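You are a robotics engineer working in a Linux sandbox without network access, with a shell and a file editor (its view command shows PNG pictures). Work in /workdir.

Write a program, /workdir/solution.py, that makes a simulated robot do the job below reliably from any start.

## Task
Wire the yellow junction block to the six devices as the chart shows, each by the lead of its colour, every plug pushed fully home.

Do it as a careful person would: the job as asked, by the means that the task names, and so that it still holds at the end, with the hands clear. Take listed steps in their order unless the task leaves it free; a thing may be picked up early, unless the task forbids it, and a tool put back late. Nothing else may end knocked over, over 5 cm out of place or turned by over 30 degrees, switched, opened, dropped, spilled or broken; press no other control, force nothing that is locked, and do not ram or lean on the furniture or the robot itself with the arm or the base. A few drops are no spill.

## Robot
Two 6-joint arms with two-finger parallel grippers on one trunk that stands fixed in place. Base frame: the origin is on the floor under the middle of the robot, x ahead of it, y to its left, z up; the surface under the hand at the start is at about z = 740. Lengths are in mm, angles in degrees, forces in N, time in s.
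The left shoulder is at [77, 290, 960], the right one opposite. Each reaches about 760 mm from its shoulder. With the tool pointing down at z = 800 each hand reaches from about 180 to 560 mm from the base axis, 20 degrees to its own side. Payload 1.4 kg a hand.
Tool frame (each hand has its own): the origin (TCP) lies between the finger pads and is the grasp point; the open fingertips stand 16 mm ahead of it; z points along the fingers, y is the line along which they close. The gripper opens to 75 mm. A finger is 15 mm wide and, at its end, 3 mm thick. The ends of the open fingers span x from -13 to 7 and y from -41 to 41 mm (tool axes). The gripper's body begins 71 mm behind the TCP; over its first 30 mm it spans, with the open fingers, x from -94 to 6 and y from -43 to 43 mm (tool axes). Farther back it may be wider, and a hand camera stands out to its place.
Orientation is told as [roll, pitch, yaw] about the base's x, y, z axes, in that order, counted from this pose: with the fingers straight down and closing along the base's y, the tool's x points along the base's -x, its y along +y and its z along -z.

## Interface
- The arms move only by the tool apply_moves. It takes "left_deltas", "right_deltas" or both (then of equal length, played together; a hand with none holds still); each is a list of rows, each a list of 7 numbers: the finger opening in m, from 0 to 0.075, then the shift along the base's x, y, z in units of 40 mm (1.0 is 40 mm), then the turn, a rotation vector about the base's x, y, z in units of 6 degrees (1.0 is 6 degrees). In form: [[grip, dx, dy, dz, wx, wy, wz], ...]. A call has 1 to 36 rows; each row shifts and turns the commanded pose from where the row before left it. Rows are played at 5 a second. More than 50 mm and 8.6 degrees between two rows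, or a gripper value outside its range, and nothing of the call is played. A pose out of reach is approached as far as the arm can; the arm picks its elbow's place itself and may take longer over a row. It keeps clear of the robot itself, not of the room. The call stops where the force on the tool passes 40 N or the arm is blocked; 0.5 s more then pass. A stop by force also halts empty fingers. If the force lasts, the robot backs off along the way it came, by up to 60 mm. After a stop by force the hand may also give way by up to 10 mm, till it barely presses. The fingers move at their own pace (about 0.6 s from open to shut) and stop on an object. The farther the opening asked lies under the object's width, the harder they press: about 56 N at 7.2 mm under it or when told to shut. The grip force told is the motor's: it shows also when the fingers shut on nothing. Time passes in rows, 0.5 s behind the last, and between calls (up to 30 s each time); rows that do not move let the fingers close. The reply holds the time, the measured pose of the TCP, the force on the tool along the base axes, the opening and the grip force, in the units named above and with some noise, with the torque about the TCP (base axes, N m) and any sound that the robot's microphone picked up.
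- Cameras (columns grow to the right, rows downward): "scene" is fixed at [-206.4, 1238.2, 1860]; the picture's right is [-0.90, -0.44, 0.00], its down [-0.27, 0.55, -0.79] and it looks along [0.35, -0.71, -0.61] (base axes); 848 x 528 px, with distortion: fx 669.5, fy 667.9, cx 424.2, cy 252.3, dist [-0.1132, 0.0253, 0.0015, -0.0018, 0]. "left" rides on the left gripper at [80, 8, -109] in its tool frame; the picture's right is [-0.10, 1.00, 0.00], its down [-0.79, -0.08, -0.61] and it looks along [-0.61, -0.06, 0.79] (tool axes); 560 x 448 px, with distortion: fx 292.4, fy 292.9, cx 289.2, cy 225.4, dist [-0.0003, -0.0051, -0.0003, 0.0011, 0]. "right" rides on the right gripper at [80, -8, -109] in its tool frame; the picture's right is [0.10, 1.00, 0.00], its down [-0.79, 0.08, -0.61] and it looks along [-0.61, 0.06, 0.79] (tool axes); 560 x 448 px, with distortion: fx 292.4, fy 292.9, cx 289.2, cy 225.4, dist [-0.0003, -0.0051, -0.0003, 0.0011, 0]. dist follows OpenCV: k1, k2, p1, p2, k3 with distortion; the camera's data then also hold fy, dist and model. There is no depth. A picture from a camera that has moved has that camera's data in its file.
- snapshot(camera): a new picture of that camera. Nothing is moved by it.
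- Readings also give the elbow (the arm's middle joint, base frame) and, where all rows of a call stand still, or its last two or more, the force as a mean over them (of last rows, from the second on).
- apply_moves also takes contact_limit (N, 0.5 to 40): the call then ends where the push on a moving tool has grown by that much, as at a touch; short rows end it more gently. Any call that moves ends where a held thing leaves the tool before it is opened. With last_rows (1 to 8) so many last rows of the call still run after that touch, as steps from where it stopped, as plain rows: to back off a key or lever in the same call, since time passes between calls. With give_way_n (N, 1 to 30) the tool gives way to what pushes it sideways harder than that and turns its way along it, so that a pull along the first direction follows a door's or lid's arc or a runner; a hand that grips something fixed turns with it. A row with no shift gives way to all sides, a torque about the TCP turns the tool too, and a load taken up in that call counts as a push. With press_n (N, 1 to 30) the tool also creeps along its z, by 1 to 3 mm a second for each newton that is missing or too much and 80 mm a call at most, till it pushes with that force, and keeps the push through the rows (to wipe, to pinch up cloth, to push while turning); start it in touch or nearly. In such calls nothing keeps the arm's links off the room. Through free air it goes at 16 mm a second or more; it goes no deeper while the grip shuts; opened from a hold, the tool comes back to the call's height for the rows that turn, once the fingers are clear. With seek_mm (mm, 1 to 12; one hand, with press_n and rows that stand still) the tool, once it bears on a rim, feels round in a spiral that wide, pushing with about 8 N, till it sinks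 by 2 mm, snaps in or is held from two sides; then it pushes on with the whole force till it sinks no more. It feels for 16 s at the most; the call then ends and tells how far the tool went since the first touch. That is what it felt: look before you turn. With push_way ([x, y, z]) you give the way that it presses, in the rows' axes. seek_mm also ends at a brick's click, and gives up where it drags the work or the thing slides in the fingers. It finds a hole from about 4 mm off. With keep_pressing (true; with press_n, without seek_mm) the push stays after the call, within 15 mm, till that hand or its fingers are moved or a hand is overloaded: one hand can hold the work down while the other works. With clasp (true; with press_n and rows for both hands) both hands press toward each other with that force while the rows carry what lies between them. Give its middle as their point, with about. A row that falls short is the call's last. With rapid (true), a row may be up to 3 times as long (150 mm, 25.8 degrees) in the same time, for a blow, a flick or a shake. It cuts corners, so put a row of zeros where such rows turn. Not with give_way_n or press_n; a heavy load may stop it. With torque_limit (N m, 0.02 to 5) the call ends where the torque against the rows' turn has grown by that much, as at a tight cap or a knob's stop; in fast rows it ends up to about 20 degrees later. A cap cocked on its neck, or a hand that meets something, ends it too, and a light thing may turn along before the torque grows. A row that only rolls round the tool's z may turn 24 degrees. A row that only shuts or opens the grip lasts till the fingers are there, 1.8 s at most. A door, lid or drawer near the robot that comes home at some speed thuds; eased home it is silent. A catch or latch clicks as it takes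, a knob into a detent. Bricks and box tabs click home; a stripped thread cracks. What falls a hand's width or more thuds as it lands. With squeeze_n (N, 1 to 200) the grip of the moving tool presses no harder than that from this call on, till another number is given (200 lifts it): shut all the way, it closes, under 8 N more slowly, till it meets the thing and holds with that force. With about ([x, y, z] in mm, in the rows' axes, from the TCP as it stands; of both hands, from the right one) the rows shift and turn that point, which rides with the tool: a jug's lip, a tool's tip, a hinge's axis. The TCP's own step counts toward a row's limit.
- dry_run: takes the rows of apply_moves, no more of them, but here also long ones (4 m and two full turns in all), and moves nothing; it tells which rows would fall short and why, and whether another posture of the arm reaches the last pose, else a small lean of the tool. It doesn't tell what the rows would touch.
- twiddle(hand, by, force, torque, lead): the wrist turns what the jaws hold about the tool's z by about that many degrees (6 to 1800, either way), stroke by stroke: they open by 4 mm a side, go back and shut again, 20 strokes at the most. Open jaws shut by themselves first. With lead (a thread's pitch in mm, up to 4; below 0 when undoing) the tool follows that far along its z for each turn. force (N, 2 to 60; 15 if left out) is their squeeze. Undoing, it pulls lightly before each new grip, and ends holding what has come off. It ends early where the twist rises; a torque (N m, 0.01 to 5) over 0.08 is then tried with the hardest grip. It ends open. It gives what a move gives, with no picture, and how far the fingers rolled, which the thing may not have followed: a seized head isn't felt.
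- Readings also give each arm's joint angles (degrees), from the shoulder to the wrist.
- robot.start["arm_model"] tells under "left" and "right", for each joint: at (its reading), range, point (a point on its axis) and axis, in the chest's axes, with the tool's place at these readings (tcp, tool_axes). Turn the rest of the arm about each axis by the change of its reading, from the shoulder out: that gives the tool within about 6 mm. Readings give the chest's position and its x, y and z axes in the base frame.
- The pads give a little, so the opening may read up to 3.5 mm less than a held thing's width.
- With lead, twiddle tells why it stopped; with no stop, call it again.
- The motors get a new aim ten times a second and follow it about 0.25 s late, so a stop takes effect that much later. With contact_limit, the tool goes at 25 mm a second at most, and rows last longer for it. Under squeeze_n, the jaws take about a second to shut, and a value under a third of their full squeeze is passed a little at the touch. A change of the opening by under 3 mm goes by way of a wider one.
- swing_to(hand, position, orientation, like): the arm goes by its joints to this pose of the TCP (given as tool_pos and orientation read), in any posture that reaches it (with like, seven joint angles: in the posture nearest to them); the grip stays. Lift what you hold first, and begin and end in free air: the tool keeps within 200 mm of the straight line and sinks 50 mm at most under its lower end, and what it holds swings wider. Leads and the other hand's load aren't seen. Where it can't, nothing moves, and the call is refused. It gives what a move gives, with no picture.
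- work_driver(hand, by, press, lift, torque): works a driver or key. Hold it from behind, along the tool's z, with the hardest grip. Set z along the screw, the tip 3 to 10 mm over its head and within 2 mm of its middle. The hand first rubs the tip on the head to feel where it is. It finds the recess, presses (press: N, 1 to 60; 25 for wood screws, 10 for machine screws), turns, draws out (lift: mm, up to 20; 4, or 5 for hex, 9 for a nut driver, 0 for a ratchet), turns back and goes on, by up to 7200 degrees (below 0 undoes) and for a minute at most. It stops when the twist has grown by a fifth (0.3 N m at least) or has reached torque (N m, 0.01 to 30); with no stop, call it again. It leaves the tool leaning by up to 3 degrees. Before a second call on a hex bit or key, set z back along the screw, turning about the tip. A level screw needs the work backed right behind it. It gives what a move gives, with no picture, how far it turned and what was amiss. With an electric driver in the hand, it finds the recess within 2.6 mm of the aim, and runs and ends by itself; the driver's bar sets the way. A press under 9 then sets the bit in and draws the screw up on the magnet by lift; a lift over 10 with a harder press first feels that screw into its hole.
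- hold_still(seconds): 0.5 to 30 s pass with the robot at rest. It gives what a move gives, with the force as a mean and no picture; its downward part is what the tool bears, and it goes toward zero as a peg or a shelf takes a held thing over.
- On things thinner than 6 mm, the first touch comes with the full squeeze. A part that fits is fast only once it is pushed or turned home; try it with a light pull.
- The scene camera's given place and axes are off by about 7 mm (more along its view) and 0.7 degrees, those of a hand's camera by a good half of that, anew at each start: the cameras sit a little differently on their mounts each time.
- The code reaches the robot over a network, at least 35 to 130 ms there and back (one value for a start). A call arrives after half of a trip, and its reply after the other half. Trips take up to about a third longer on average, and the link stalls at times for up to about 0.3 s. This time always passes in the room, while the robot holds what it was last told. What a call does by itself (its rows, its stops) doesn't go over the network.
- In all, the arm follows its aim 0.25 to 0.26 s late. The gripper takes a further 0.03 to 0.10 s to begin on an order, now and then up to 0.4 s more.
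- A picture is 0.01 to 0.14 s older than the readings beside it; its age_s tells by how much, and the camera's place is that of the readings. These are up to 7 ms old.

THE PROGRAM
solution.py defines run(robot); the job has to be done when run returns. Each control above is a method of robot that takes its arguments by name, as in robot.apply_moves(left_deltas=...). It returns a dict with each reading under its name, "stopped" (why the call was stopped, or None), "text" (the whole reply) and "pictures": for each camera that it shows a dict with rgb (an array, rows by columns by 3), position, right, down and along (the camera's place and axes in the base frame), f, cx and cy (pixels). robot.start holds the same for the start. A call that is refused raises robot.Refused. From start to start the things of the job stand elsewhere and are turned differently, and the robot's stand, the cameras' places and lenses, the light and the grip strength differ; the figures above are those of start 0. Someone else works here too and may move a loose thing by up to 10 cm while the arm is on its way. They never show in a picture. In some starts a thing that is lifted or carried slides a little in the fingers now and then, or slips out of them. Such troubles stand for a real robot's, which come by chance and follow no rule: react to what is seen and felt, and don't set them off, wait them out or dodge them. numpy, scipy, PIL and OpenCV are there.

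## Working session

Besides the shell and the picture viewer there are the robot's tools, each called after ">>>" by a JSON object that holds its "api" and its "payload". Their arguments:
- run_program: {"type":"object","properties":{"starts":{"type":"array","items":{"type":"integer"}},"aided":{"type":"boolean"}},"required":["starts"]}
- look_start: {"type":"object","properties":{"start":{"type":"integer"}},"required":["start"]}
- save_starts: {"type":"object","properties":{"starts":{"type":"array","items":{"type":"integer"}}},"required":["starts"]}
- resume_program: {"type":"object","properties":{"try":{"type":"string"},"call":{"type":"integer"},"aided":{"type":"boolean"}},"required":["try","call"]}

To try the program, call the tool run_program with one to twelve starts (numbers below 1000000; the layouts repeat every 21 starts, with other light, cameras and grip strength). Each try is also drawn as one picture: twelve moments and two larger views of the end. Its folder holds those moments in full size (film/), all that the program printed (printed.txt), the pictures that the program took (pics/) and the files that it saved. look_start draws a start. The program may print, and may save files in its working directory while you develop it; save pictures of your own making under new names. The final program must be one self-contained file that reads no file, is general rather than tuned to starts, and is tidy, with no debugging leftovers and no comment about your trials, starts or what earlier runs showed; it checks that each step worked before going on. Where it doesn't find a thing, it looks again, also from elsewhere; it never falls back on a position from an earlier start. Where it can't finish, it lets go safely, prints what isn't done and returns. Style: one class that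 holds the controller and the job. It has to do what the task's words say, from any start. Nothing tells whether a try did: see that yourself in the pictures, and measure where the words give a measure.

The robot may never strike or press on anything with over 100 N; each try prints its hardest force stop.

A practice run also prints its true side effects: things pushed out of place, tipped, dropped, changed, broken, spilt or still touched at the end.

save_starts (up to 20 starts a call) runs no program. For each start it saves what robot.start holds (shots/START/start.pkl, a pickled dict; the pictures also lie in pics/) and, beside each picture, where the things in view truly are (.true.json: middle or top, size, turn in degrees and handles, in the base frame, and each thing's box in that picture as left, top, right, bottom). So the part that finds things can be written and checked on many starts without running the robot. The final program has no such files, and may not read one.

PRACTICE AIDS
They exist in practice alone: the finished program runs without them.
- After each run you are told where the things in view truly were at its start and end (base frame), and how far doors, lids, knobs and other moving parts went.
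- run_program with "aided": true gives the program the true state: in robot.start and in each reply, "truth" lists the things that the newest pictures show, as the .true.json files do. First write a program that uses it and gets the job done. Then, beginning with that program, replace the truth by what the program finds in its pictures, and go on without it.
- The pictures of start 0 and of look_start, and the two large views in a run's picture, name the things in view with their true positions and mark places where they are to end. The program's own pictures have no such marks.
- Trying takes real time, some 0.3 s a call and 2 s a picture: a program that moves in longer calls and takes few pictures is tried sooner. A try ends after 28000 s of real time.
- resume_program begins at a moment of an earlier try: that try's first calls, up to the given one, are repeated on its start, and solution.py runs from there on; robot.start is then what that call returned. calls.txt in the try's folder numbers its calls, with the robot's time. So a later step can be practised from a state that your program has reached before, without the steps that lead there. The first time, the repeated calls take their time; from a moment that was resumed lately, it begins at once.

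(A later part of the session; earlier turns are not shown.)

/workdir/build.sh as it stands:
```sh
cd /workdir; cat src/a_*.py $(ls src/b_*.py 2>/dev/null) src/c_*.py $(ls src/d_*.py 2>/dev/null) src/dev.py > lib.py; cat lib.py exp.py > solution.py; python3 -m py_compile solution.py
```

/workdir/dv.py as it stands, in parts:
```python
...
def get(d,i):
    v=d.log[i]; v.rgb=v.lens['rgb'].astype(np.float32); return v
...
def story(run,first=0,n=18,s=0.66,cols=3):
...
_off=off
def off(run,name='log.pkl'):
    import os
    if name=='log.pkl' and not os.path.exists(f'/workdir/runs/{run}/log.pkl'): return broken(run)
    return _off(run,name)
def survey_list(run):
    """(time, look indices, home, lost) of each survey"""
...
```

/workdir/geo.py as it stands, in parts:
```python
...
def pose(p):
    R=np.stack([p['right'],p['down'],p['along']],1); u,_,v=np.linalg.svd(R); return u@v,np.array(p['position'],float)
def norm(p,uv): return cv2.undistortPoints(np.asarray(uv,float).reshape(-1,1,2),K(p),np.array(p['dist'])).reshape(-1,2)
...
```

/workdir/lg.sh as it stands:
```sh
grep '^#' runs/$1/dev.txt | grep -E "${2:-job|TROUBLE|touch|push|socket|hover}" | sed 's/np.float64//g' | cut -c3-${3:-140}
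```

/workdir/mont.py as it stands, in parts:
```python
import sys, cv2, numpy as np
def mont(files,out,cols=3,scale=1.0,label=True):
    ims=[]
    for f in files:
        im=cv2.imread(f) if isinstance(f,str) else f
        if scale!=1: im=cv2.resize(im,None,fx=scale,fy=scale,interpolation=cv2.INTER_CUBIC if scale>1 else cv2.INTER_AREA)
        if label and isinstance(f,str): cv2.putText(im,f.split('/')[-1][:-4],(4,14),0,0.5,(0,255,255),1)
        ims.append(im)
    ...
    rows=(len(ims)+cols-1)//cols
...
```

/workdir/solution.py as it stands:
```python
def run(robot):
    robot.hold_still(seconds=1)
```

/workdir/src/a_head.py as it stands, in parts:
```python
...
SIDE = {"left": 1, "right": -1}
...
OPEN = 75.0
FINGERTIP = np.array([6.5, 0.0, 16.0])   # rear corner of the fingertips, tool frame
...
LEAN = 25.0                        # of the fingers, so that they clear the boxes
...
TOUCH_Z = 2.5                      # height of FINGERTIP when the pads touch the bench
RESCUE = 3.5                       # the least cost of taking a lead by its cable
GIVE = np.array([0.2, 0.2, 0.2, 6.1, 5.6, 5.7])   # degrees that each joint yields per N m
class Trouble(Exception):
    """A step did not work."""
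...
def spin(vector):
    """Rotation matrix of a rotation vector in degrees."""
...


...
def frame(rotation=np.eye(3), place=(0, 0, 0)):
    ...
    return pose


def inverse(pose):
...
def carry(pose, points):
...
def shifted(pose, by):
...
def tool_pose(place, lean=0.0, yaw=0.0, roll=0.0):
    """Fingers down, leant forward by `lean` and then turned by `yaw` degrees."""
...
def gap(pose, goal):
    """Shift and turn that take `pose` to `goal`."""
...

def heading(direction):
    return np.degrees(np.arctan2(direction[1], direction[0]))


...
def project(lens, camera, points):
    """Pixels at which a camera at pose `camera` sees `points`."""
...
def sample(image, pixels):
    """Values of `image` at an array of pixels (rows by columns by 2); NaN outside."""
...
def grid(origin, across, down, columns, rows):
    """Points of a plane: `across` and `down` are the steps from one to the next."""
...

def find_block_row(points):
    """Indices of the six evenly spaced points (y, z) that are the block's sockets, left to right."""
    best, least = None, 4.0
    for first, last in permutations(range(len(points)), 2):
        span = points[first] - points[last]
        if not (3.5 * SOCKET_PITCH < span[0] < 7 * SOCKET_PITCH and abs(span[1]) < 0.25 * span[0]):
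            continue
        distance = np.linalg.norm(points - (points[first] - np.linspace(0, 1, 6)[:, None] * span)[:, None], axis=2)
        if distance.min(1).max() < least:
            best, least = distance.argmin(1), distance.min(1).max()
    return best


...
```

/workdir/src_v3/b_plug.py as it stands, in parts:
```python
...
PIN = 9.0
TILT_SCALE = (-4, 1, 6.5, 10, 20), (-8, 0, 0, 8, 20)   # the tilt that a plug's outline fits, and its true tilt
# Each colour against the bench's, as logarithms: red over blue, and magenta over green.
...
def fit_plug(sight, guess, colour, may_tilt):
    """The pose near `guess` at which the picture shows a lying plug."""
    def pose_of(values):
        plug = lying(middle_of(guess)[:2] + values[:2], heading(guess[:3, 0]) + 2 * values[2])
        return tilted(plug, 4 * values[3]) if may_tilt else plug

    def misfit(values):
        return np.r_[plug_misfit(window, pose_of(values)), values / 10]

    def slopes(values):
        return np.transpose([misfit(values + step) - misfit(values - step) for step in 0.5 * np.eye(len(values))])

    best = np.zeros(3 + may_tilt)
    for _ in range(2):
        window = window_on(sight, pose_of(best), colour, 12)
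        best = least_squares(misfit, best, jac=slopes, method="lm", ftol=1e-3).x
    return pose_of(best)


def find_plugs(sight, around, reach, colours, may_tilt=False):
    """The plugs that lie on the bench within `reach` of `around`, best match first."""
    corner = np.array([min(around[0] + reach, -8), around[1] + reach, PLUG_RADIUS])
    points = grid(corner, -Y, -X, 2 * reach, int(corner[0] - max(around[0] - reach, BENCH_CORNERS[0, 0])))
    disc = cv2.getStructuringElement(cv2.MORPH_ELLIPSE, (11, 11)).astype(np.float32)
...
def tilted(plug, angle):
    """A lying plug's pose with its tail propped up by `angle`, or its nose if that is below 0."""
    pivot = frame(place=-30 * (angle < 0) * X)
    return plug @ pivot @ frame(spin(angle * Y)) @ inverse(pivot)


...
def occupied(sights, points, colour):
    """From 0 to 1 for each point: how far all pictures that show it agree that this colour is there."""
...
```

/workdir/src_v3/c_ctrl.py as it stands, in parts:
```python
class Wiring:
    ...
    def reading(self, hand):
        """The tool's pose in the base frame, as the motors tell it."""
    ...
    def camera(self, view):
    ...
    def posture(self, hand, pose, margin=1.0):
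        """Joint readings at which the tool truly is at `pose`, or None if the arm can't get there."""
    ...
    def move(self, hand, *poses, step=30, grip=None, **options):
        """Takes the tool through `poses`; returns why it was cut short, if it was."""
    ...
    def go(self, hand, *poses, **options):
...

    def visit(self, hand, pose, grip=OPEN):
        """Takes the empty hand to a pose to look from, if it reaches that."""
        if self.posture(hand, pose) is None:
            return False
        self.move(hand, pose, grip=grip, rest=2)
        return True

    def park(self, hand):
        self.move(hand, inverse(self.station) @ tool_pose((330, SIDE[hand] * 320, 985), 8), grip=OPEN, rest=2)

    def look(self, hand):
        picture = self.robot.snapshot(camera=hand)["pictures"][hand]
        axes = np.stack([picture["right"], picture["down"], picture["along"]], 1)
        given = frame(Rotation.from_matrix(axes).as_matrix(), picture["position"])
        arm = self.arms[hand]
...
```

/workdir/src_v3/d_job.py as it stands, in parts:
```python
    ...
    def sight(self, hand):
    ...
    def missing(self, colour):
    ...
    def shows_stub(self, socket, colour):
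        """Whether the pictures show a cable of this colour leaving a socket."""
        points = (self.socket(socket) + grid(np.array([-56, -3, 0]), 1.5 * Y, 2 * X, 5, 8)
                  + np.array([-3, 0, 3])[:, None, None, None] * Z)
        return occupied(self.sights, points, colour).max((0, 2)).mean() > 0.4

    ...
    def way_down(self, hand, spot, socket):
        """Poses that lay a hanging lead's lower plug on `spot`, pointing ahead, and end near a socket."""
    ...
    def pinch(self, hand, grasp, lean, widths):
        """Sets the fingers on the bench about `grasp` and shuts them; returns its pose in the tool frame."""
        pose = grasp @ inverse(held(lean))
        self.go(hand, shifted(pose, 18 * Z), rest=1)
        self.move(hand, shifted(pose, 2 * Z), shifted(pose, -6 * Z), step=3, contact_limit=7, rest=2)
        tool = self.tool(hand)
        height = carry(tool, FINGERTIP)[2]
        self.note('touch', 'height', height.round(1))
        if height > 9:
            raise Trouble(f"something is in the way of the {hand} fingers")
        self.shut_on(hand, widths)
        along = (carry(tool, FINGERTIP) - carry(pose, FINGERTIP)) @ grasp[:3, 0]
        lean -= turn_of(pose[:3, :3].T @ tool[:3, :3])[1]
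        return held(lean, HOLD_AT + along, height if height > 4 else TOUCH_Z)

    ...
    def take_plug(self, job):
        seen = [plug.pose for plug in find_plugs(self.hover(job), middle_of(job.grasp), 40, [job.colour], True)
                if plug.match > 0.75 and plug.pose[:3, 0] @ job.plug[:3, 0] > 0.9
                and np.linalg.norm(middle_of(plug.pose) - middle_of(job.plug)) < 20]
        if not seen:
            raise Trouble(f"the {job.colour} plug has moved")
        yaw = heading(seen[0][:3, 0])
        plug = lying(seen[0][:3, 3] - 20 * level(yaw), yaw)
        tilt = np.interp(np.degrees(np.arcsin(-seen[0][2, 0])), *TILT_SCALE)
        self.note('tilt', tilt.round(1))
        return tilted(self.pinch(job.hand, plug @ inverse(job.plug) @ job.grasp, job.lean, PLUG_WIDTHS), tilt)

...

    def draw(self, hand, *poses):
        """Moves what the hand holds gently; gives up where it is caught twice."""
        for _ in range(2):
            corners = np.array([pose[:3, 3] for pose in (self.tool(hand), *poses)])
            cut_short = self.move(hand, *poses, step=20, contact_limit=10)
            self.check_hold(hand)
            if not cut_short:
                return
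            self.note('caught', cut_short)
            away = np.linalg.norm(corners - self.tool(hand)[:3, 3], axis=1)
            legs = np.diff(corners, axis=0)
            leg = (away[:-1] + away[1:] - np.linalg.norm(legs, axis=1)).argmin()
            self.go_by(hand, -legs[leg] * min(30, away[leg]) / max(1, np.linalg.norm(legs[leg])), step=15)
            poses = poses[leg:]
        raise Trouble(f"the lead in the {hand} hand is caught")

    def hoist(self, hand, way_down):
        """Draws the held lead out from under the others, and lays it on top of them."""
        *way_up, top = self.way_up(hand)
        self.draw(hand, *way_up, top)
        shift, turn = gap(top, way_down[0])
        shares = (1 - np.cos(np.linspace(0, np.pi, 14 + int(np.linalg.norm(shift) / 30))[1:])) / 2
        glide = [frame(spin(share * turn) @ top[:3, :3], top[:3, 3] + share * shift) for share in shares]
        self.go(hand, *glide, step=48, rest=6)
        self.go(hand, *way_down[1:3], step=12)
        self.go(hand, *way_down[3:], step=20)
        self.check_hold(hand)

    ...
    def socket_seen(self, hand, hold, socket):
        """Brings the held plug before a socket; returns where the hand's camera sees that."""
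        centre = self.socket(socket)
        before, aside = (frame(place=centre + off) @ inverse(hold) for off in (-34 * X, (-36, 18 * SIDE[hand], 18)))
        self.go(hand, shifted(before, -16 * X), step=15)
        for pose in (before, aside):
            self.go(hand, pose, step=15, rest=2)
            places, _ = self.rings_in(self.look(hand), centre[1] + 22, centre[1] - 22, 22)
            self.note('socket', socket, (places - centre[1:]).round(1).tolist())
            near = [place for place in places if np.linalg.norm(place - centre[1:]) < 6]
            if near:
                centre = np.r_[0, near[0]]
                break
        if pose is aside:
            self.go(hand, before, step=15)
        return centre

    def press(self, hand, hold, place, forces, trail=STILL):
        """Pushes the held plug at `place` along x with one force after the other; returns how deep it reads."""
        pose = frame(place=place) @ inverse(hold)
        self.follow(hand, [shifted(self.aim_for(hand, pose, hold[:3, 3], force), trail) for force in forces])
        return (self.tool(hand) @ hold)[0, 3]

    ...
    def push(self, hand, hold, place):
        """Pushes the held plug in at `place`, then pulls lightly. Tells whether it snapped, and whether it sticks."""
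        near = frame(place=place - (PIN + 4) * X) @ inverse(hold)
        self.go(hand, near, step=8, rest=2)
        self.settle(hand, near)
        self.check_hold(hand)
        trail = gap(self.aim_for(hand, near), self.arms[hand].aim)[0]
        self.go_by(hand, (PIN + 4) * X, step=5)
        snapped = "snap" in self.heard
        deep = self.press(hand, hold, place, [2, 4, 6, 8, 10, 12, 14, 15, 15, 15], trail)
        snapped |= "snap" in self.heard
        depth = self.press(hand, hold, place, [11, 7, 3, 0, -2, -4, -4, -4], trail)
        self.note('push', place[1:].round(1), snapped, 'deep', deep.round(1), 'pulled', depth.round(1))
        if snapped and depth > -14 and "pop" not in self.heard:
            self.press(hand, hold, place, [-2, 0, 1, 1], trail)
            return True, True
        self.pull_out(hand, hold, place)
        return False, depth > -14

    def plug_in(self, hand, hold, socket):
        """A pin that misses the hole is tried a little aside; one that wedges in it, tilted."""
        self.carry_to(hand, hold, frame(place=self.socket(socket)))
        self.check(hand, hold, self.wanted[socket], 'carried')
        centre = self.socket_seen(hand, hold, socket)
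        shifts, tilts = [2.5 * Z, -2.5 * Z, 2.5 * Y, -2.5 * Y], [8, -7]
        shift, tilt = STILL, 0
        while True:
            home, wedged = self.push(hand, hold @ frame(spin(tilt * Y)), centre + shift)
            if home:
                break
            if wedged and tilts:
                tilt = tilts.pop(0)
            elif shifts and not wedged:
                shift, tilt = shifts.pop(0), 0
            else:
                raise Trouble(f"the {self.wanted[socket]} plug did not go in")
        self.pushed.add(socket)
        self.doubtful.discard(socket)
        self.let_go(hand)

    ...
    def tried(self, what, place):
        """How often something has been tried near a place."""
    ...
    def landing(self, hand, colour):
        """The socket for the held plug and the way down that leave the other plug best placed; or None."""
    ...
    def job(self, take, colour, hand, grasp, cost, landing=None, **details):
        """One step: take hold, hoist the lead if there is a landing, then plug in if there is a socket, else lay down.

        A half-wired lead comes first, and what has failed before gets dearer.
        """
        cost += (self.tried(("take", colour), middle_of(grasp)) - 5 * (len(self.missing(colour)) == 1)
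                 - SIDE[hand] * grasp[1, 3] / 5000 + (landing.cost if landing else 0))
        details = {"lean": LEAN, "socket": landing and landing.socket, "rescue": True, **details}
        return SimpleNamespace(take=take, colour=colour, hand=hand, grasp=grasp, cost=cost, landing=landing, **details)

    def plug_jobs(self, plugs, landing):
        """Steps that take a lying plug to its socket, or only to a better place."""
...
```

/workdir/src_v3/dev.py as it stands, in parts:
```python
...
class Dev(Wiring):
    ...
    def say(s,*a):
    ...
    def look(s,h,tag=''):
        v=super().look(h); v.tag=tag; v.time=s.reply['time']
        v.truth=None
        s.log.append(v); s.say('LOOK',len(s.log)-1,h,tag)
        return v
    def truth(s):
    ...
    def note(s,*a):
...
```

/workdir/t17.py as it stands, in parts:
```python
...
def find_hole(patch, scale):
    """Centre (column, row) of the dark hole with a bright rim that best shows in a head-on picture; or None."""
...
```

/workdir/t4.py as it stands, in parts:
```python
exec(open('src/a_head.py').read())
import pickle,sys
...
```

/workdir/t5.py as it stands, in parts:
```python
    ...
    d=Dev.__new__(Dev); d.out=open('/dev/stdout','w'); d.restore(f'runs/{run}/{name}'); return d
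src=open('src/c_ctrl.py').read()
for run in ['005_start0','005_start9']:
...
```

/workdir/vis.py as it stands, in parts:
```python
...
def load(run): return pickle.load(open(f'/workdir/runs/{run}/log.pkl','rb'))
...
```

```bash
cd /workdir && python3 - <<'EOF'
def sub(p,old,new,n=1):
    s=open(p).read(); assert s.count(old)>=1,(p,old); assert n==0 or s.count(old)==n,(p,old,s.count(old)); open(p,'w').write(s.replace(old,new))
A,B,C,D,V='src/a_head.py','src/b_plug.py','src/c_ctrl.py','src/d_job.py','src/dev.py'
sub(A,'''def find_block_row(points):''','''def find_hole(patch, scale, reach):
    """Offset (right, down; mm) from the middle of a head-on picture to a socket's hole within `reach`; or None."""
    grey = cv2.GaussianBlur(np.log(np.nan_to_num(patch).mean(2) + 3), (0, 0), 0.25 * scale)
    v, u = (np.indices(grey.shape) - len(grey) // 2) / scale
    radius, angle = np.hypot(u, v), np.arctan2(v, u)
    rises = []
    for way in np.arange(8) * np.pi / 4:
        hole, rim = ((np.abs(radius - middle) < 0.5) * (np.cos(angle - way) > 0.8) for middle in (1.9, 3.4))
        rises.append(cv2.filter2D(grey, -1, rim / rim.sum() - hole / hole.sum()))
    score = np.sort(rises, axis=0)[1:5].mean(0) * (radius < reach)
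    return np.array([u.flat[score.argmax()], v.flat[score.argmax()]]) if score.max() > 0.25 else None


def find_block_row(points):''')
sub(A,'''def heading(direction):''','''def between(pose, goal, share):
    shift, turn = gap(pose, goal)
    return frame(spin(share * turn) @ pose[:3, :3], pose[:3, 3] + share * shift)


def heading(direction):''')
sub(B,"TILT_SCALE = (-4, 1, 6.5, 10, 20), (-8, 0, 0, 8, 20)","TILT_SCALE = (6.5, 10, 20), (0, 8, 20)")
sub(B,"return tilted(plug, 4 * values[3]) if may_tilt else plug","return tilted(plug, np.clip(3 + 4 * values[3], 0, 22)) if may_tilt else plug")
sub(B,'''    """A lying plug's pose with its tail propped up by `angle`, or its nose if that is below 0."""
    pivot = frame(place=-30 * (angle < 0) * X)
    return plug @ pivot @ frame(spin(angle * Y)) @ inverse(pivot)
''','''    """A plug's pose with its tail raised by `angle`."""
    return plug @ frame(spin(angle * Y))
''')
sub(C,'''    def visit(self, hand, pose, grip=OPEN):
        """Takes the empty hand to a pose to look from, if it reaches that."""
        if self.posture(hand, pose) is None:
            return False
        self.move(hand, pose, grip=grip, rest=2)
        return True

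    def park(self, hand):
        self.move(hand, inverse(self.station) @ tool_pose((330, SIDE[hand] * 320, 985), 8), grip=OPEN, rest=2)
''','''    def visit(self, hand, pose, grip=OPEN):
        """Takes the empty hand to a pose in free air, if it reaches that.

        A stop leaves the arm's command known only roughly; resting here, the arm shows it again.
        """
        if self.posture(hand, pose) is None:
            return False
        self.move(hand, pose, grip=grip, rest=2)
        self.arms[hand].aim = between(self.arms[hand].aim, self.reading(hand), 0.4)
        return True

    def park(self, hand):
        self.visit(hand, inverse(self.station) @ tool_pose((330, SIDE[hand] * 320, 985), 8))
''')
sub(D,'''        """Whether the pictures show a cable of this colour leaving a socket."""
''','''        """Whether the two nearest pictures show a cable of this colour leaving a socket."""
        nearest = sorted(self.sights, key=lambda sight: abs(sight.camera[1, 3] - self.sockets[socket]))[:2]
''')
sub(D,"return occupied(self.sights, points, colour).max((0, 2)).mean() > 0.4","return occupied(nearest, points, colour).max((0, 2)).mean() > 0.4")
sub(D,'''        self.move(hand, shifted(pose, 2 * Z), shifted(pose, -6 * Z), step=3, contact_limit=7, rest=2)
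        tool = self.tool(hand)
        height = carry(tool, FINGERTIP)[2]
        self.note('touch', 'height', height.round(1))
        if height > 9:
            raise Trouble(f"something is in the way of the {hand} fingers")
''','''        for _ in range(2):
            self.move(hand, shifted(pose, -6 * Z), step=3, contact_limit=7, rest=2)
            tool = self.tool(hand)
            height = carry(tool, FINGERTIP)[2]
            self.note('touch', 'height', height.round(1))
            if height < 9:
                break
        else:
            raise Trouble(f"something is in the way of the {hand} fingers")
''')
sub(D,"plug.pose[:3, 0] @ job.plug[:3, 0] > 0.9","plug.pose[:3, 0] @ job.plug[:3, 0] > 0.85")
sub(D,'''            self.note('caught', cut_short)
''','''            self.note('caught', cut_short)
            self.doubt_near(self.tool(hand)[1, 3])
''')
sub(D,'''    def draw(self, hand, *poses):''','''    def doubt_near(self, y):
        """Marks the plugs that a tug at this y may have drawn back, which makes no sound."""
        for socket in self.home & self.pushed:
            ends = [self.sockets[end] for end in self.ends(self.wanted[socket])]
            if self.missing(self.wanted[socket]) or min(ends) - 60 < y < max(ends) + 60:
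                self.doubtful.add(socket)

    def draw(self, hand, *poses):''')
sub(D,'''        shift, turn = gap(top, way_down[0])
        shares = (1 - np.cos(np.linspace(0, np.pi, 14 + int(np.linalg.norm(shift) / 30))[1:])) / 2
        glide = [frame(spin(share * turn) @ top[:3, :3], top[:3, 3] + share * shift) for share in shares]
        self.go(hand, *glide, step=48, rest=6)
''','''        count = 14 + int(np.linalg.norm(gap(top, way_down[0])[0]) / 30)
        shares = (1 - np.cos(np.linspace(0, np.pi, count)[1:])) / 2
        self.go(hand, *(between(top, way_down[0], share) for share in shares), step=48, rest=6)
''')
s=open(D).read(); a=s.index('        centre = self.socket(socket)\n        before, aside'); b=s.index('    def press(self')
s=s[:a]+'''        centre = self.socket(socket)
        points = grid(centre + (0, 12, 12), -Y / 4, -Z / 4, 97, 97)
        self.go(hand, frame(place=centre - 50 * X) @ inverse(hold), step=15)
        for off in (-34 * X, (-36, 4 * SIDE[hand], -6)):
            self.go(hand, frame(place=centre + off) @ inverse(hold), step=15, rest=2)
            view = self.look(hand)
            hole = find_hole(sample(view.rgb, project(view.lens, self.camera(view), points)), 4, 6)
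            self.note('socket', socket, [] if hole is None else [(-hole).round(1).tolist()])
            if hole is not None:
                return centre - np.r_[0, hole]
        return centre

'''+s[b:]; open(D,'w').write(s)
sub(D,'''            self.press(hand, hold, place, [-2, 0, 1, 1], trail)
''','''            self.press(hand, hold, place, [-1, 2, 5, 8, 10, 10, 7, 4, 2, 1, 1], trail)
''')
sub(D,'''"""Pushes the held plug in at `place`, then pulls lightly. Tells whether it snapped, and whether it sticks."""''','''"""Pushes the held plug in at `place` and tries it with a light pull. Tells whether it is home, and whether it stuck."""''')
sub(D,"centre = self.socket_seen(hand, hold, socket)\n","centre = self.socket_seen(hand, hold, socket) + DROOP * Z\n")
sub(D,"self.push(hand, hold @ frame(spin(tilt * Y)), centre + shift)","self.push(hand, tilted(hold, tilt), centre + shift)")
sub(D,'''            else:
                raise Trouble(f"the {self.wanted[socket]} plug did not go in")''','''            else:
                self.tries.append(("plug", self.socket(socket)))
                raise Trouble(f"the {self.wanted[socket]} plug did not go in")''')
sub(D,'''        details = {"lean": LEAN, "socket": landing and landing.socket, "rescue": True, **details}
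''','''        details = {"lean": LEAN, "socket": landing and landing.socket, "rescue": True, **details}
        if details["socket"] is not None:
            cost += self.tried("plug", self.socket(details["socket"]))
''')
sub(A,"RESCUE = 3.5 ","DROOP = 0.8                        # how much lower than reckoned a held plug's pin is\nRESCUE = 3.5 ")
sub(V,"        s.log.append(v); s.say('LOOK',len(s.log)-1,h,tag)\n","        s.log.append(SimpleNamespace(**{**v.__dict__,'rgb':None,'lens':{k:x for k,x in v.lens.items() if k!='rgb'}})); s.say('LOOK',len(s.log)-1,h,tag)\n")
EOF
python3 - <<'EOF'
s=open('/workdir/dv.py').read()
s=s.replace("    return _off(run,name)\n","""    d=_off(run,name)
    if name=='log.pkl' and d.log and 'rgb' not in d.log[0].lens:
        import glob
        files=[f for f in sorted(glob.glob(f'/workdir/runs/{run}/pics/*.png')) if not f.split('/')[-1].startswith('000_')]
        for v,f in zip(d.log,files): v.lens['rgb']=cv2.imread(f)[...,::-1].copy()
    return d
""")
open('/workdir/dv.py','w').write(s)
EOF
sh build.sh; cat > t18.py <<'EOF'
from dv import *
import glob,gc
data=pickle.load(open('tmp/holes.pkl','rb')); df=[]; n=0; t=time.time()
for e in data:
    h=find_hole(e['patch'][16:-16,16:-16],4,6); n+=h is not None
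    if e['old']: df.append(-h-e['old'][0])
print(n,len(data),np.mean(df,0),np.std(df,0),(time.time()-t)/len(data))
P,N=[],[]
for run in ['017_start134','017_start143','016_start115','016_start118','016_start113','016_start106']:
    d,S=survey_list(run)
    for t,looks,home,lost in S[1::2]:
        d.sights=[sight(d,get(d,i)) for i in looks]
        for i in looks: d.log[i].rgb=None
        for k in d.wanted:
            near=sorted(d.sights,key=lambda s:abs(s.camera[1,3]-d.sockets[k]))[:2]
            pts=(d.socket(k)+grid(np.array([-56,-3,0]),1.5*Y,2*X,5,8)+np.array([-3,0,3])[:,None,None,None]*Z)
            f=lambda ss,c: round(float(occupied(ss,pts,c).max((0,2)).mean()),2)
            (P if k in home or k in lost else N).append((f(near,'any'),f(d.sights,'any'),f(near,d.wanted[k]),run[9:],t,k))
    del d; gc.collect()
print(len(P),sorted(P)[:8]); print(sorted(P,key=lambda p:p[2])[:8]); print(len(N),sorted(N)[::-1][:10], sum(n[0]>.4 for n in N),sum(n[1]>.4 for n in N), sum(n[2]>.4 for n in N))
EOF
python3 t18.py
```

```text
182 186 [ 0.02272727 -0.00075758] [0.12081849 0.12732457] 0.014643642210191297
295 [(0.61, 0.97, 0.61, '118', 882.6, 3), (0.62, 0.72, 0.59, '118', 882.6, 4), (0.62, 0.73, 0.62, '118', 1043.4, 4), (0.62, 1.0, 0.53, '118', 882.6, 5), (0.62, 1.0, 0.57, '118', 600.4, 5), (0.62, 1.0, 0.58, '118', 882.6, 1), (0.62, 1.0, 0.61, '118', 1043.4, 5), (0.62, 1.0, 0.62, '106', 823.4, 3)]
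[(0.75, 1.0, 0.48, '106', 403.7, 5), (0.74, 1.0, 0.49, '106', 523.4, 5), (0.71, 0.85, 0.52, '118', 741.4, 4), (0.62, 1.0, 0.53, '118', 882.6, 5), (0.62, 1.0, 0.57, '118', 600.4, 5), (0.75, 1.0, 0.57, '118', 741.4, 5), (0.62, 1.0, 0.58, '118', 882.6, 1), (0.75, 1.0, 0.58, '106', 650.9, 5)]
269 [(0.84, 0.84, 0.63, '134', 136.4, 8), (0.83, 0.83, 0.63, '134', 261.0, 8), (0.83, 0.83, 0.62, '134', 1076.1, 8), (0.83, 0.83, 0.62, '134', 652.1, 8), (0.83, 0.68, 0.6, '134', 762.2, 8), (0.82, 0.82, 0.62, '134', 1128.2, 8), (0.82, 0.82, 0.62, '134', 402.6, 8), (0.81, 0.81, 0.59, '134', 537.9, 8), (0.8, 0.8, 0.58, '134', 901.6, 8), (0.79, 0.79, 0.56, '134', 1180.6, 8)] 34 17 15
```

```bash
cd /workdir && python3 - <<'EOF'
p='src/d_job.py'; s=open(p).read()
s=s.replace("Whether the two nearest pictures","Whether the nearest pictures").replace("self.sockets[socket]))[:2]","self.sockets[socket]))[:3]")
open(p,'w').write(s)
EOF
sh build.sh; grep -n '\[:3\]$' src/d_job.py; rm -rf runs/00[1-9]*
```

```text
47:        nearest = sorted(self.sights, key=lambda sight: abs(sight.camera[1, 3] - self.sockets[socket]))[:3]
```

>>> {"api": "run_program", "payload": {"starts": [158,162,165,166,167,147]}}

```text
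start 158: the program ran to its end; ended at 1322 s after 572 calls; force stops 0; side effects: none; picture: runs/019_start158/film.png
truly, at the start (base frame, mm): grey lead middle [292.0, -108.0, 745.0]; grey plug middle [380.0, -1.0, 747.0], turned -60.0 degrees; grey plug middle [426.0, -71.0, 747.0], turned -58.0 degrees; orange lead middle [251.0, 193.0, 743.0]; orange plug middle [386.0, 166.0, 747.0], turned -118.0 degrees; orange plug middle [348.0, 92.0, 747.0], turned -117.0 degrees; green lead middle [350.0, -324.0, 743.0]; green plug middle [473.0, -259.0, 747.0], turned -80.0 degrees; green plug middle [488.0, -341.0, 747.0], turned -80.0 degrees; purple lead middle [304.0, 420.0, 743.0]; purple plug middle [437.0, 381.0, 747.0], turned -124.0 degrees; purple plug middle [390.0, 311.0, 747.0], turned -124.0 degrees; black lead middle [350.0, 162.0, 744.0]; black plug middle [488.0, 157.0, 747.0], turned -107.0 degrees; black plug middle [460.0, 78.0, 747.0], turned -111.0 degrees; yellow lead middle [305.0, -159.0, 743.0]
truly, at the end (base frame, mm): grey lead middle [405.0, -16.0, 757.0]; grey plug middle [514.0, 120.0, 779.0], turned -90.0 degrees; grey plug middle [513.0, -166.0, 781.0], turned -88.0 degrees; orange lead middle [405.0, 224.0, 759.0]; orange plug middle [514.0, 82.0, 780.0], turned -91.0 degrees; orange plug middle [514.0, 370.0, 780.0], turned 90.0 degrees; green lead middle [394.0, 164.0, 776.0]; green plug middle [514.0, 293.0, 780.0], turned -90.0 degrees; green plug middle [514.0, 44.0, 780.0], turned -90.0 degrees; purple lead middle [403.0, 126.0, 778.0]; purple plug middle [514.0, 216.0, 780.0], turned -88.0 degrees; purple plug middle [514.0, 6.0, 780.0], turned 90.0 degrees; black lead middle [404.0, -187.0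, 760.0]; black plug middle [514.0, -32.0, 780.0], turned -90.0 degrees; black plug middle [514.0, -320.0, 780.0], turned -90.0 degrees; yellow lead middle [394.0, -165.0, 780.0]
Trying again: the lead has slipped out of the right hand.
Trying again: the lead has slipped out of the left hand.
Trying again: the plug in the right hand is stuck.
Trying again: the lead in the right hand is caught.
Trying again: the lead in the right hand is caught.
Trying again: the right hand cannot reach [-59. -78.  38.].
Trying again: the lead has slipped out of the left hand.
Trying again: something is in the way of the right fingers.
All six leads are plugged in.

start 162: the program ran to its end; ended at 987 s after 425 calls; force stops 0; side effects: none; picture: runs/019_start162/film.png
truly, at the start (base frame, mm): grey lead middle [333.0, -103.0, 745.0]; grey plug middle [436.0, -10.0, 747.0], turned -62.0 degrees; grey plug middle [468.0, -79.0, 747.0], turned -71.0 degrees; orange lead middle [279.0, 173.0, 744.0]; orange plug middle [420.0, 177.0, 747.0], turned -106.0 degrees; orange plug middle [387.0, 79.0, 747.0], turned -116.0 degrees; green lead middle [270.0, -364.0, 743.0]; green plug middle [380.0, -281.0, 747.0], turned -70.0 degrees; green plug middle [409.0, -360.0, 747.0], turned -70.0 degrees; purple lead middle [294.0, 344.0, 743.0]; purple plug middle [430.0, 316.0, 747.0], turned -119.0 degrees; purple plug middle [389.0, 242.0, 747.0], turned -119.0 degrees; black lead middle [338.0, 75.0, 743.0]; black plug middle [461.0, 134.0, 747.0], turned -86.0 degrees; black plug middle [477.0, 48.0, 747.0], turned -85.0 degrees; yellow lead middle [345.0, -139.0, 744.0]
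truly, at the end (base frame, mm): grey lead middle [409.0, -21.0, 772.0]; grey plug middle [514.0, -166.0, 780.0], turned -90.0 degrees; grey plug middle [514.0, 120.0, 780.0], turned -89.0 degrees; orange lead middle [413.0, 216.0, 766.0]; orange plug middle [514.0, 82.0, 780.0], turned 90.0 degrees; orange plug middle [514.0, 370.0, 780.0], turned -89.0 degrees; green lead middle [396.0, 169.0, 762.0]; green plug middle [514.0, 293.0, 780.0], turned -90.0 degrees; green plug middle [514.0, 44.0, 780.0], turned -90.0 degrees; purple lead middle [391.0, 112.0, 757.0]; purple plug middle [514.0, 216.0, 780.0], turned -90.0 degrees; purple plug middle [514.0, 6.0, 779.0], turned -90.0 degrees; black lead middle [401.0, -173.0, 785.0]; black plug middle [514.0, -33.0, 780.0], turned -89.0 degrees; black plug middle [513.0, -320.0, 780.0], turned -91.0 degrees; yellow lead middle [401.0, -177.0, 771.0]
Trying again: the lead has slipped out of the left hand.
Trying again: the lead has slipped out of the right hand.
Trying again: the lead has slipped out of the left hand.
All six leads are plugged in.

start 165: the program ran to its end; ended at 991 s after 433 calls; force stops 0; side effects: none; picture: runs/019_start165/film.png
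truly, at the start (base frame, mm): grey lead middle [335.0, -115.0, 744.0]; grey plug middle [444.0, -25.0, 747.0], turned -62.0 degrees; grey plug middle [467.0, -98.0, 747.0], turned -65.0 degrees; orange lead middle [267.0, 180.0, 744.0]; orange plug middle [403.0, 202.0, 747.0], turned -99.0 degrees; orange plug middle [391.0, 118.0, 747.0], turned -99.0 degrees; green lead middle [262.0, -352.0, 743.0]; green plug middle [372.0, -268.0, 747.0], turned -70.0 degrees; green plug middle [400.0, -347.0, 747.0], turned -70.0 degrees; purple lead middle [275.0, 380.0, 743.0]; purple plug middle [405.0, 428.0, 747.0], turned -87.0 degrees; purple plug middle [409.0, 344.0, 747.0], turned -87.0 degrees; black lead middle [345.0, 125.0, 743.0]; black plug middle [477.0, 166.0, 747.0], turned -90.0 degrees; black plug middle [477.0, 82.0, 747.0], turned -91.0 degrees; yellow lead middle [336.0, -203.0, 744.0]
truly, at the end (base frame, mm): grey lead middle [405.0, -20.0, 776.0]; grey plug middle [513.0, 119.0, 781.0], turned -87.0 degrees; grey plug middle [514.0, -166.0, 780.0], turned 90.0 degrees; orange lead middle [404.0, 225.0, 759.0]; orange plug middle [514.0, 370.0, 780.0], turned -90.0 degrees; orange plug middle [514.0, 82.0, 780.0], turned -90.0 degrees; green lead middle [396.0, 166.0, 764.0]; green plug middle [514.0, 293.0, 781.0], turned -90.0 degrees; green plug middle [514.0, 44.0, 780.0], turned -90.0 degrees; purple lead middle [391.0, 110.0, 761.0]; purple plug middle [514.0, 6.0, 780.0], turned 90.0 degrees; purple plug middle [514.0, 216.0, 780.0], turned 90.0 degrees; black lead middle [407.0, -180.0, 765.0]; black plug middle [514.0, -320.0, 780.0], turned 90.0 degrees; black plug middle [514.0, -32.0, 780.0], turned -90.0 degrees; yellow lead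 middle [391.0, -167.0, 773.0]
Trying again: the lead has slipped out of the left hand.
All six leads are plugged in.

start 166: the program ran to its end; ended at 1942 s after 1100 calls; force stops 0; side effects: none; picture: runs/019_start166/film.png
truly, at the start (base frame, mm): grey lead middle [332.0, -36.0, 743.0]; grey plug middle [467.0, -4.0, 747.0], turned -94.0 degrees; grey plug middle [461.0, -88.0, 747.0], turned -95.0 degrees; orange lead middle [302.0, 187.0, 743.0]; orange plug middle [407.0, 277.0, 747.0], turned -67.0 degrees; orange plug middle [440.0, 200.0, 747.0], turned -67.0 degrees; green lead middle [288.0, -302.0, 743.0]; green plug middle [423.0, -273.0, 747.0], turned -95.0 degrees; green plug middle [416.0, -356.0, 747.0], turned -95.0 degrees; purple lead middle [353.0, 360.0, 743.0]; purple plug middle [483.0, 408.0, 747.0], turned -87.0 degrees; purple plug middle [487.0, 324.0, 747.0], turned -87.0 degrees; black lead middle [272.0, 55.0, 743.0]; black plug middle [393.0, 123.0, 747.0], turned -78.0 degrees; black plug middle [410.0, 40.0, 747.0], turned -78.0 degrees; yellow lead middle [313.0, -200.0, 743.0]
truly, at the end (base frame, mm): grey lead middle [459.0, 115.0, 777.0]; grey plug middle [418.0, -11.0, 751.0], turned 74.0 degrees; grey plug middle [407.0, 4.0, 752.0], turned 71.0 degrees; orange lead middle [404.0, 225.0, 758.0]; orange plug middle [514.0, 370.0, 780.0], turned -89.0 degrees; orange plug middle [514.0, 82.0, 780.0], turned -90.0 degrees; green lead middle [397.0, 169.0, 759.0]; green plug middle [514.0, 293.0, 780.0], turned -90.0 degrees; green plug middle [514.0, 44.0, 780.0], turned -90.0 degrees; purple lead middle [395.0, 118.0, 773.0]; purple plug middle [514.0, 6.0, 780.0], turned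 -90.0 degrees; purple plug middle [514.0, 216.0, 780.0], turned 90.0 degrees; black lead middle [404.0, -175.0, 763.0]; black plug middle [514.0, -320.0, 780.0], turned 90.0 degrees; black plug middle [513.0, -32.0, 779.0], turned 90.0 degrees; yellow lead middle [396.0, -164.0, 777.0]
Trying again: the lead has slipped out of the right hand.
Trying again: the lead has slipped out of the right hand.
Trying again: the lead has slipped out of the left hand.
Trying again: the grey plug has moved.
Trying again: the grey plug has moved.
Trying again: the grey plug has moved.
Trying again: the grey plug has moved.
Trying again: the grey plug has moved.
Trying again: the grey plug has moved.
Trying again: the left fingers did not get a clean hold.
Trying again: the left fingers did not get a clean hold.
Trying again: the left fingers did not get a clean hold.
Trying again: the grey plug has moved.
Trying again: the grey plug has moved.
Trying again: the left fingers did not get a clean hold.
Trying again: the left fingers did not get a clean hold.
Trying again: the grey plug has moved.
Trying again: the grey plug has moved.
Trying again: the left fingers did not get a clean hold.
Trying again: the left fingers did not get a clean hold.
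Trying again: the grey plug has moved.
Trying again: the grey plug has moved.
Trying again: the grey plug has moved.
Trying again: the left fingers did not get a clean hold.
Trying again: the grey plug has moved.
Trying again: the left fingers did not get a clean hold.
Trying again: the left fingers did not get a clean hold.
Trying again: the left fingers did not get a clean hold.
Trying again: the left fingers did not get a clean hold.
Trying again: the grey plug has moved.
Trying again: the grey plug has moved.
Trying again: the grey plug has moved.
Trying again: the grey plug has moved.
Not done: the grey lead(s).

start 167: the program ran to its end; ended at 1079 s after 501 calls; force stops 0; side effects: none; picture: runs/019_start167/film.png
truly, at the start (base frame, mm): grey lead middle [277.0, -9.0, 743.0]; grey plug middle [381.0, 83.0, 747.0], turned -68.0 degrees; grey plug middle [417.0, -2.0, 747.0], turned -71.0 degrees; orange lead middle [292.0, 237.0, 744.0]; orange plug middle [413.0, 302.0, 747.0], turned -86.0 degrees; orange plug middle [431.0, 209.0, 747.0], turned -82.0 degrees; green lead middle [266.0, -378.0, 741.0]; green plug middle [362.0, -278.0, 747.0], turned -61.0 degrees; green plug middle [402.0, -352.0, 747.0], turned -61.0 degrees; purple lead middle [319.0, 328.0, 744.0]; purple plug middle [421.0, 415.0, 747.0], turned -65.0 degrees; purple plug middle [461.0, 342.0, 747.0], turned -71.0 degrees; black lead middle [320.0, 99.0, 744.0]; black plug middle [474.0, 151.0, 747.0], turned -84.0 degrees; black plug middle [424.0, 20.0, 747.0], turned -96.0 degrees; yellow lead middle [292.0, -135.0, 743.0]
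truly, at the end (base frame, mm): grey lead middle [404.0, -23.0, 757.0]; grey plug middle [514.0, 120.0, 780.0], turned -89.0 degrees; grey plug middle [514.0, -166.0, 780.0], turned -91.0 degrees; orange lead middle [403.0, 225.0, 761.0]; orange plug middle [514.0, 369.0, 780.0], turned -89.0 degrees; orange plug middle [514.0, 82.0, 780.0], turned -91.0 degrees; green lead middle [396.0, 167.0, 762.0]; green plug middle [514.0, 293.0, 781.0], turned -90.0 degrees; green plug middle [514.0, 44.0, 780.0], turned -90.0 degrees; purple lead middle [391.0, 112.0, 759.0]; purple plug middle [514.0, 216.0, 780.0], turned -89.0 degrees; purple plug middle [514.0, 6.0, 780.0], turned -90.0 degrees; black lead middle [407.0, -182.0, 766.0]; black plug middle [514.0, -320.0, 780.0], turned 89.0 degrees; black plug middle [514.0, -32.0, 780.0], turned -90.0 degrees; yellow lead middle [408.0, -157.0, 760.0]
Trying again: the lead has slipped out of the right hand.
Trying again: the lead has slipped out of the right hand.
Trying again: the lead has slipped out of the right hand.
Trying again: the orange plug did not go in.
All six leads are plugged in.

start 147: the program ran to its end; ended at 1101 s after 514 calls; force stops 0; side effects: none; picture: runs/019_start147/film.png
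truly, at the start (base frame, mm): grey lead middle [290.0, -1.0, 744.0]; grey plug middle [370.0, 116.0, 747.0], turned -56.0 degrees; grey plug middle [440.0, 10.0, 747.0], turned -68.0 degrees; orange lead middle [320.0, 250.0, 743.0]; orange plug middle [457.0, 271.0, 747.0], turned -99.0 degrees; orange plug middle [444.0, 188.0, 747.0], turned -99.0 degrees; green lead middle [322.0, -350.0, 743.0]; green plug middle [429.0, -262.0, 747.0], turned -68.0 degrees; green plug middle [460.0, -340.0, 747.0], turned -68.0 degrees; purple lead middle [297.0, 360.0, 743.0]; purple plug middle [430.0, 399.0, 747.0], turned -91.0 degrees; purple plug middle [428.0, 315.0, 747.0], turned -91.0 degrees; black lead middle [331.0, 99.0, 743.0]; black plug middle [464.0, 136.0, 747.0], turned -90.0 degrees; black plug middle [463.0, 52.0, 747.0], turned -93.0 degrees; yellow lead middle [343.0, -107.0, 743.0]
truly, at the end (base frame, mm): grey lead middle [406.0, -28.0, 763.0]; grey plug middle [514.0, -166.0, 780.0], turned 90.0 degrees; grey plug middle [514.0, 120.0, 779.0], turned -89.0 degrees; orange lead middle [406.0, 230.0, 761.0]; orange plug middle [514.0, 82.0, 780.0], turned -90.0 degrees; orange plug middle [514.0, 370.0, 780.0], turned 90.0 degrees; green lead middle [395.0, 168.0, 767.0]; green plug middle [514.0, 293.0, 780.0], turned -90.0 degrees; green plug middle [514.0, 44.0, 780.0], turned -90.0 degrees; purple lead middle [391.0, 111.0, 758.0]; purple plug middle [514.0, 216.0, 780.0], turned -90.0 degrees; purple plug middle [513.0, 6.0, 779.0], turned -90.0 degrees; black lead middle [407.0, -182.0, 769.0]; black plug middle [514.0, -320.0, 780.0], turned 90.0 degrees; black plug middle [514.0, -32.0, 780.0], turned -90.0 degrees; yellow lead middle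 [388.0, -161.0, 757.0]
Trying again: the lead has slipped out of the left hand.
Trying again: the lead has slipped out of the left hand.
Trying again: the lead has slipped out of the right hand.
Trying again: the black plug has moved.
Trying again: the black plug has moved.
Trying again: the black plug has moved.
Trying again: the black plug did not go in.
All six leads are plugged in.
```

```bash
cd /workdir; sh lg.sh 019_start166 'job|TROUBLE|caught|width' 100 | sed -n '14,200p' | grep -v 'width 12' | cut -c1-75 | awk '{printf "%s | ", $0; if (NR%2==0) print ""}' | head -48; sh lg.sh 019_start166 'plugs' 200 | sed -n '13,16p'; cat > t12.py <<'EOF'
from dv import *
story('019_start166',6,9,0.62)
EOF
python3 t12.py
```

```text
462.3 == job plug yellow [ -94. -275.] r 6 -5.1 None | 504.0 == job plug black [-177.    3.] r 4 1.1 [-130. -347.] | 
542.9 TROUBLE drop 48 | 545.8 TROUBLE the lead has slipped out of the right hand | 
559.7 == job plug grey [-68. -29.] l 0 1.2 [-130.  -75.] | 595.1 TROUBLE drop 48 | 
598.0 TROUBLE the lead has slipped out of the left hand | 612.0 == job plug grey [-108.  -29.] l 0 1.4 [-90. -55.] | 
620.1 TROUBLE the grey plug has moved | 635.5 == job plug purple [-53. 381.] l 3 1.7 [-90. 191.] | 
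716.4 == job plug purple [-94. 167.] l 8 -3.5 None | 759.1 == job plug grey [-110.  -31.] l 0 3.3 [-130. -105.] | 
766.9 TROUBLE the grey plug has moved | 782.2 == job plug grey [-110.  -32.] l 0 4.1 [-130. -105.] | 
790.7 TROUBLE the grey plug has moved | 805.9 == job plug black [-156.    2.] r 4 4.9 [-110. -317.] | 
889.0 == job plug black [-110. -295.] r 10 -5.1 None | 931.7 == job plug grey [-109.  -31.] l 0 4.3 [ -90. -195.] | 
938.5 TROUBLE the grey plug has moved | 953.8 == job plug grey [-110.  -31.] l 0 5.1 [ -90. -195.] | 
960.7 TROUBLE the grey plug has moved | 976.0 == job plug grey [-110.  -30.] l 0 6.1 [ -90. -195.] | 
982.9 TROUBLE the grey plug has moved | 1022.0 == job cable grey [-134.  453.] l None 3.9 [ -90. -195.] | 
1032.0 width 0.0 | 1033.0 TROUBLE the left fingers did not get a clean hold | 
1046.6 == job cable grey [-158.  445.] l None 7.1 [-90. -35.] | 1055.7 width 0.0 | 
1056.7 TROUBLE the left fingers did not get a clean hold | 1070.2 == job cable grey [-78. 445.] l None 6.8 [-90. -35.] | 
1080.0 width 0.0 | 1081.0 TROUBLE the left fingers did not get a clean hold | 
1118.2 == job plug grey [-109.  -31.] l 0 6.8 [ -90. -195.] | 1125.6 TROUBLE the grey plug has moved | 
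1140.8 == job plug grey [-109.  -31.] l 0 8.3 [ -90. -195.] | 1147.6 TROUBLE the grey plug has moved | 
1162.8 == job cable grey [-186.  445.] l None 6.7 [-90. -35.] | 1172.0 width 0.0 | 
1173.0 TROUBLE the left fingers did not get a clean hold | 1186.7 == job cable grey [-104.  445.] l None 6.9 [-90. -35.] | 
1195.8 width 0.0 | 1196.8 TROUBLE the left fingers did not get a clean hold | 
1234.5 == job plug grey [-109.  -31.] l 0 9.0 [ -90. -195.] | 1242.1 TROUBLE the grey plug has moved | 
1281.1 == job plug grey [-113.  -30.] l 0 10.0 [ -90. -195.] | 1288.4 TROUBLE the grey plug has moved | 
1327.2 == job cable grey [-154.  453.] l None 7.9 [ -90. -195.] | 1338.5 width 0.0 | 
1339.5 TROUBLE the left fingers did not get a clean hold | 1376.8 == job cable grey [-132.  453.] l None 7.9 [ -90. -195.] | 
1387.1 width 0.0 | 1388.1 TROUBLE the left fingers did not get a clean hold | 
1424.9 == job plug grey [-109.  -30.] l 0 10.8 [ -90. -195.] | 1432.5 TROUBLE the grey plug has moved | 
1471.5 == job plug grey [-109.  -31.] l 0 11.9 [ -90. -195.] | 1479.0 TROUBLE the grey plug has moved | 
1517.8 == job plug grey [-110.  -29.] l 0 12.9 [ -90. -195.] | 1525.5 TROUBLE the grey plug has moved | 
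1540.7 == job cable grey [-192.  445.] l None 8.5 [-90. -35.] | 1550.0 width 0.0 | 
1550.9 TROUBLE the left fingers did not get a clean hold | 1588.5 == job plug grey [-113.  -30.] l 0 13.9 [ -90. -195.] | 
1595.9 TROUBLE the grey plug has moved | 1610.9 == job cable grey [-198.  445.] l None 10.5 [-90. -35.] | 
1620.0 width 0.0 | 1621.0 TROUBLE the left fingers did not get a clean hold | 
1634.5 == job cable grey [-158.  445.] l None 10.9 [-90. -35.] | 1643.5 width 0.0 | 
1644.5 TROUBLE the left fingers did not get a clean hold | 1681.9 == job cable grey [-128.  453.] l None 7.9 [ -90. -195.] | 
1692.5 width 0.0 | 1693.5 TROUBLE the left fingers did not get a clean hold | 
1730.1 == job cable grey [-128.  453.] l None 9.9 [ -90. -195.] | 1741.2 width 0.0 | 
1742.1 TROUBLE the left fingers did not get a clean hold | 1779.9 == job plug grey [-114.  -30.] l 0 15.0 [ -90. -195.] | 
1787.6 TROUBLE the grey plug has moved | 1826.7 == job plug grey [-114.  -30.] l 0 15.9 [ -90. -195.] | 
1834.5 TROUBLE the grey plug has moved | 1872.9 == job plug grey [-113.  -30.] l 0 17.0 [ -90. -195.] | 
1880.1 TROUBLE the grey plug has moved | 1919.2 == job plug grey [-110.  -30.] l 0 17.9 [ -90. -195.] | 
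1926.4 TROUBLE the grey plug has moved | 759.1 plugs [('grey', [-110.0, -31.0], -115, 0.82, 0.31), ('black', [-139.0, 30.0], -19, 0.92, 1.43), ('black', [-156.0, 2.0], -59, 0.9, 1.09)] [1, 2, 3, 5, 6, 7, 8, 11] lost set() doubt set()
782.2 plugs [('grey', [-119.0, -17.0], -114, 0.87, 0.26), ('grey', [-110.0, -32.0], -115, 0.83, 0.23), ('black', [-139.0, 30.0], -19, 0.92, 1.16), ('black', [-156.0, 1.0], -59, 0.89, 1.18)] [1, 2, 3
805.9 plugs [('grey', [-118.0, -17.0], -114, 0.86, 0.25), ('grey', [-110.0, -31.0], -115, 0.83, 0.23), ('black', [-138.0, 30.0], -18, 0.92, 1.28), ('black', [-156.0, 2.0], -59, 0.9, 1.19)] [1, 2, 3,
889.0 plugs [('grey', [-119.0, -15.0], -113, 0.85, 0.44), ('grey', [-110.0, -29.0], -114, 0.84, 0.36), ('black', [-110.0, -295.0], -40, 0.98, 0.0)] [1, 2, 3, 4, 5, 6, 7, 8, 11] lost set() doubt set(
```

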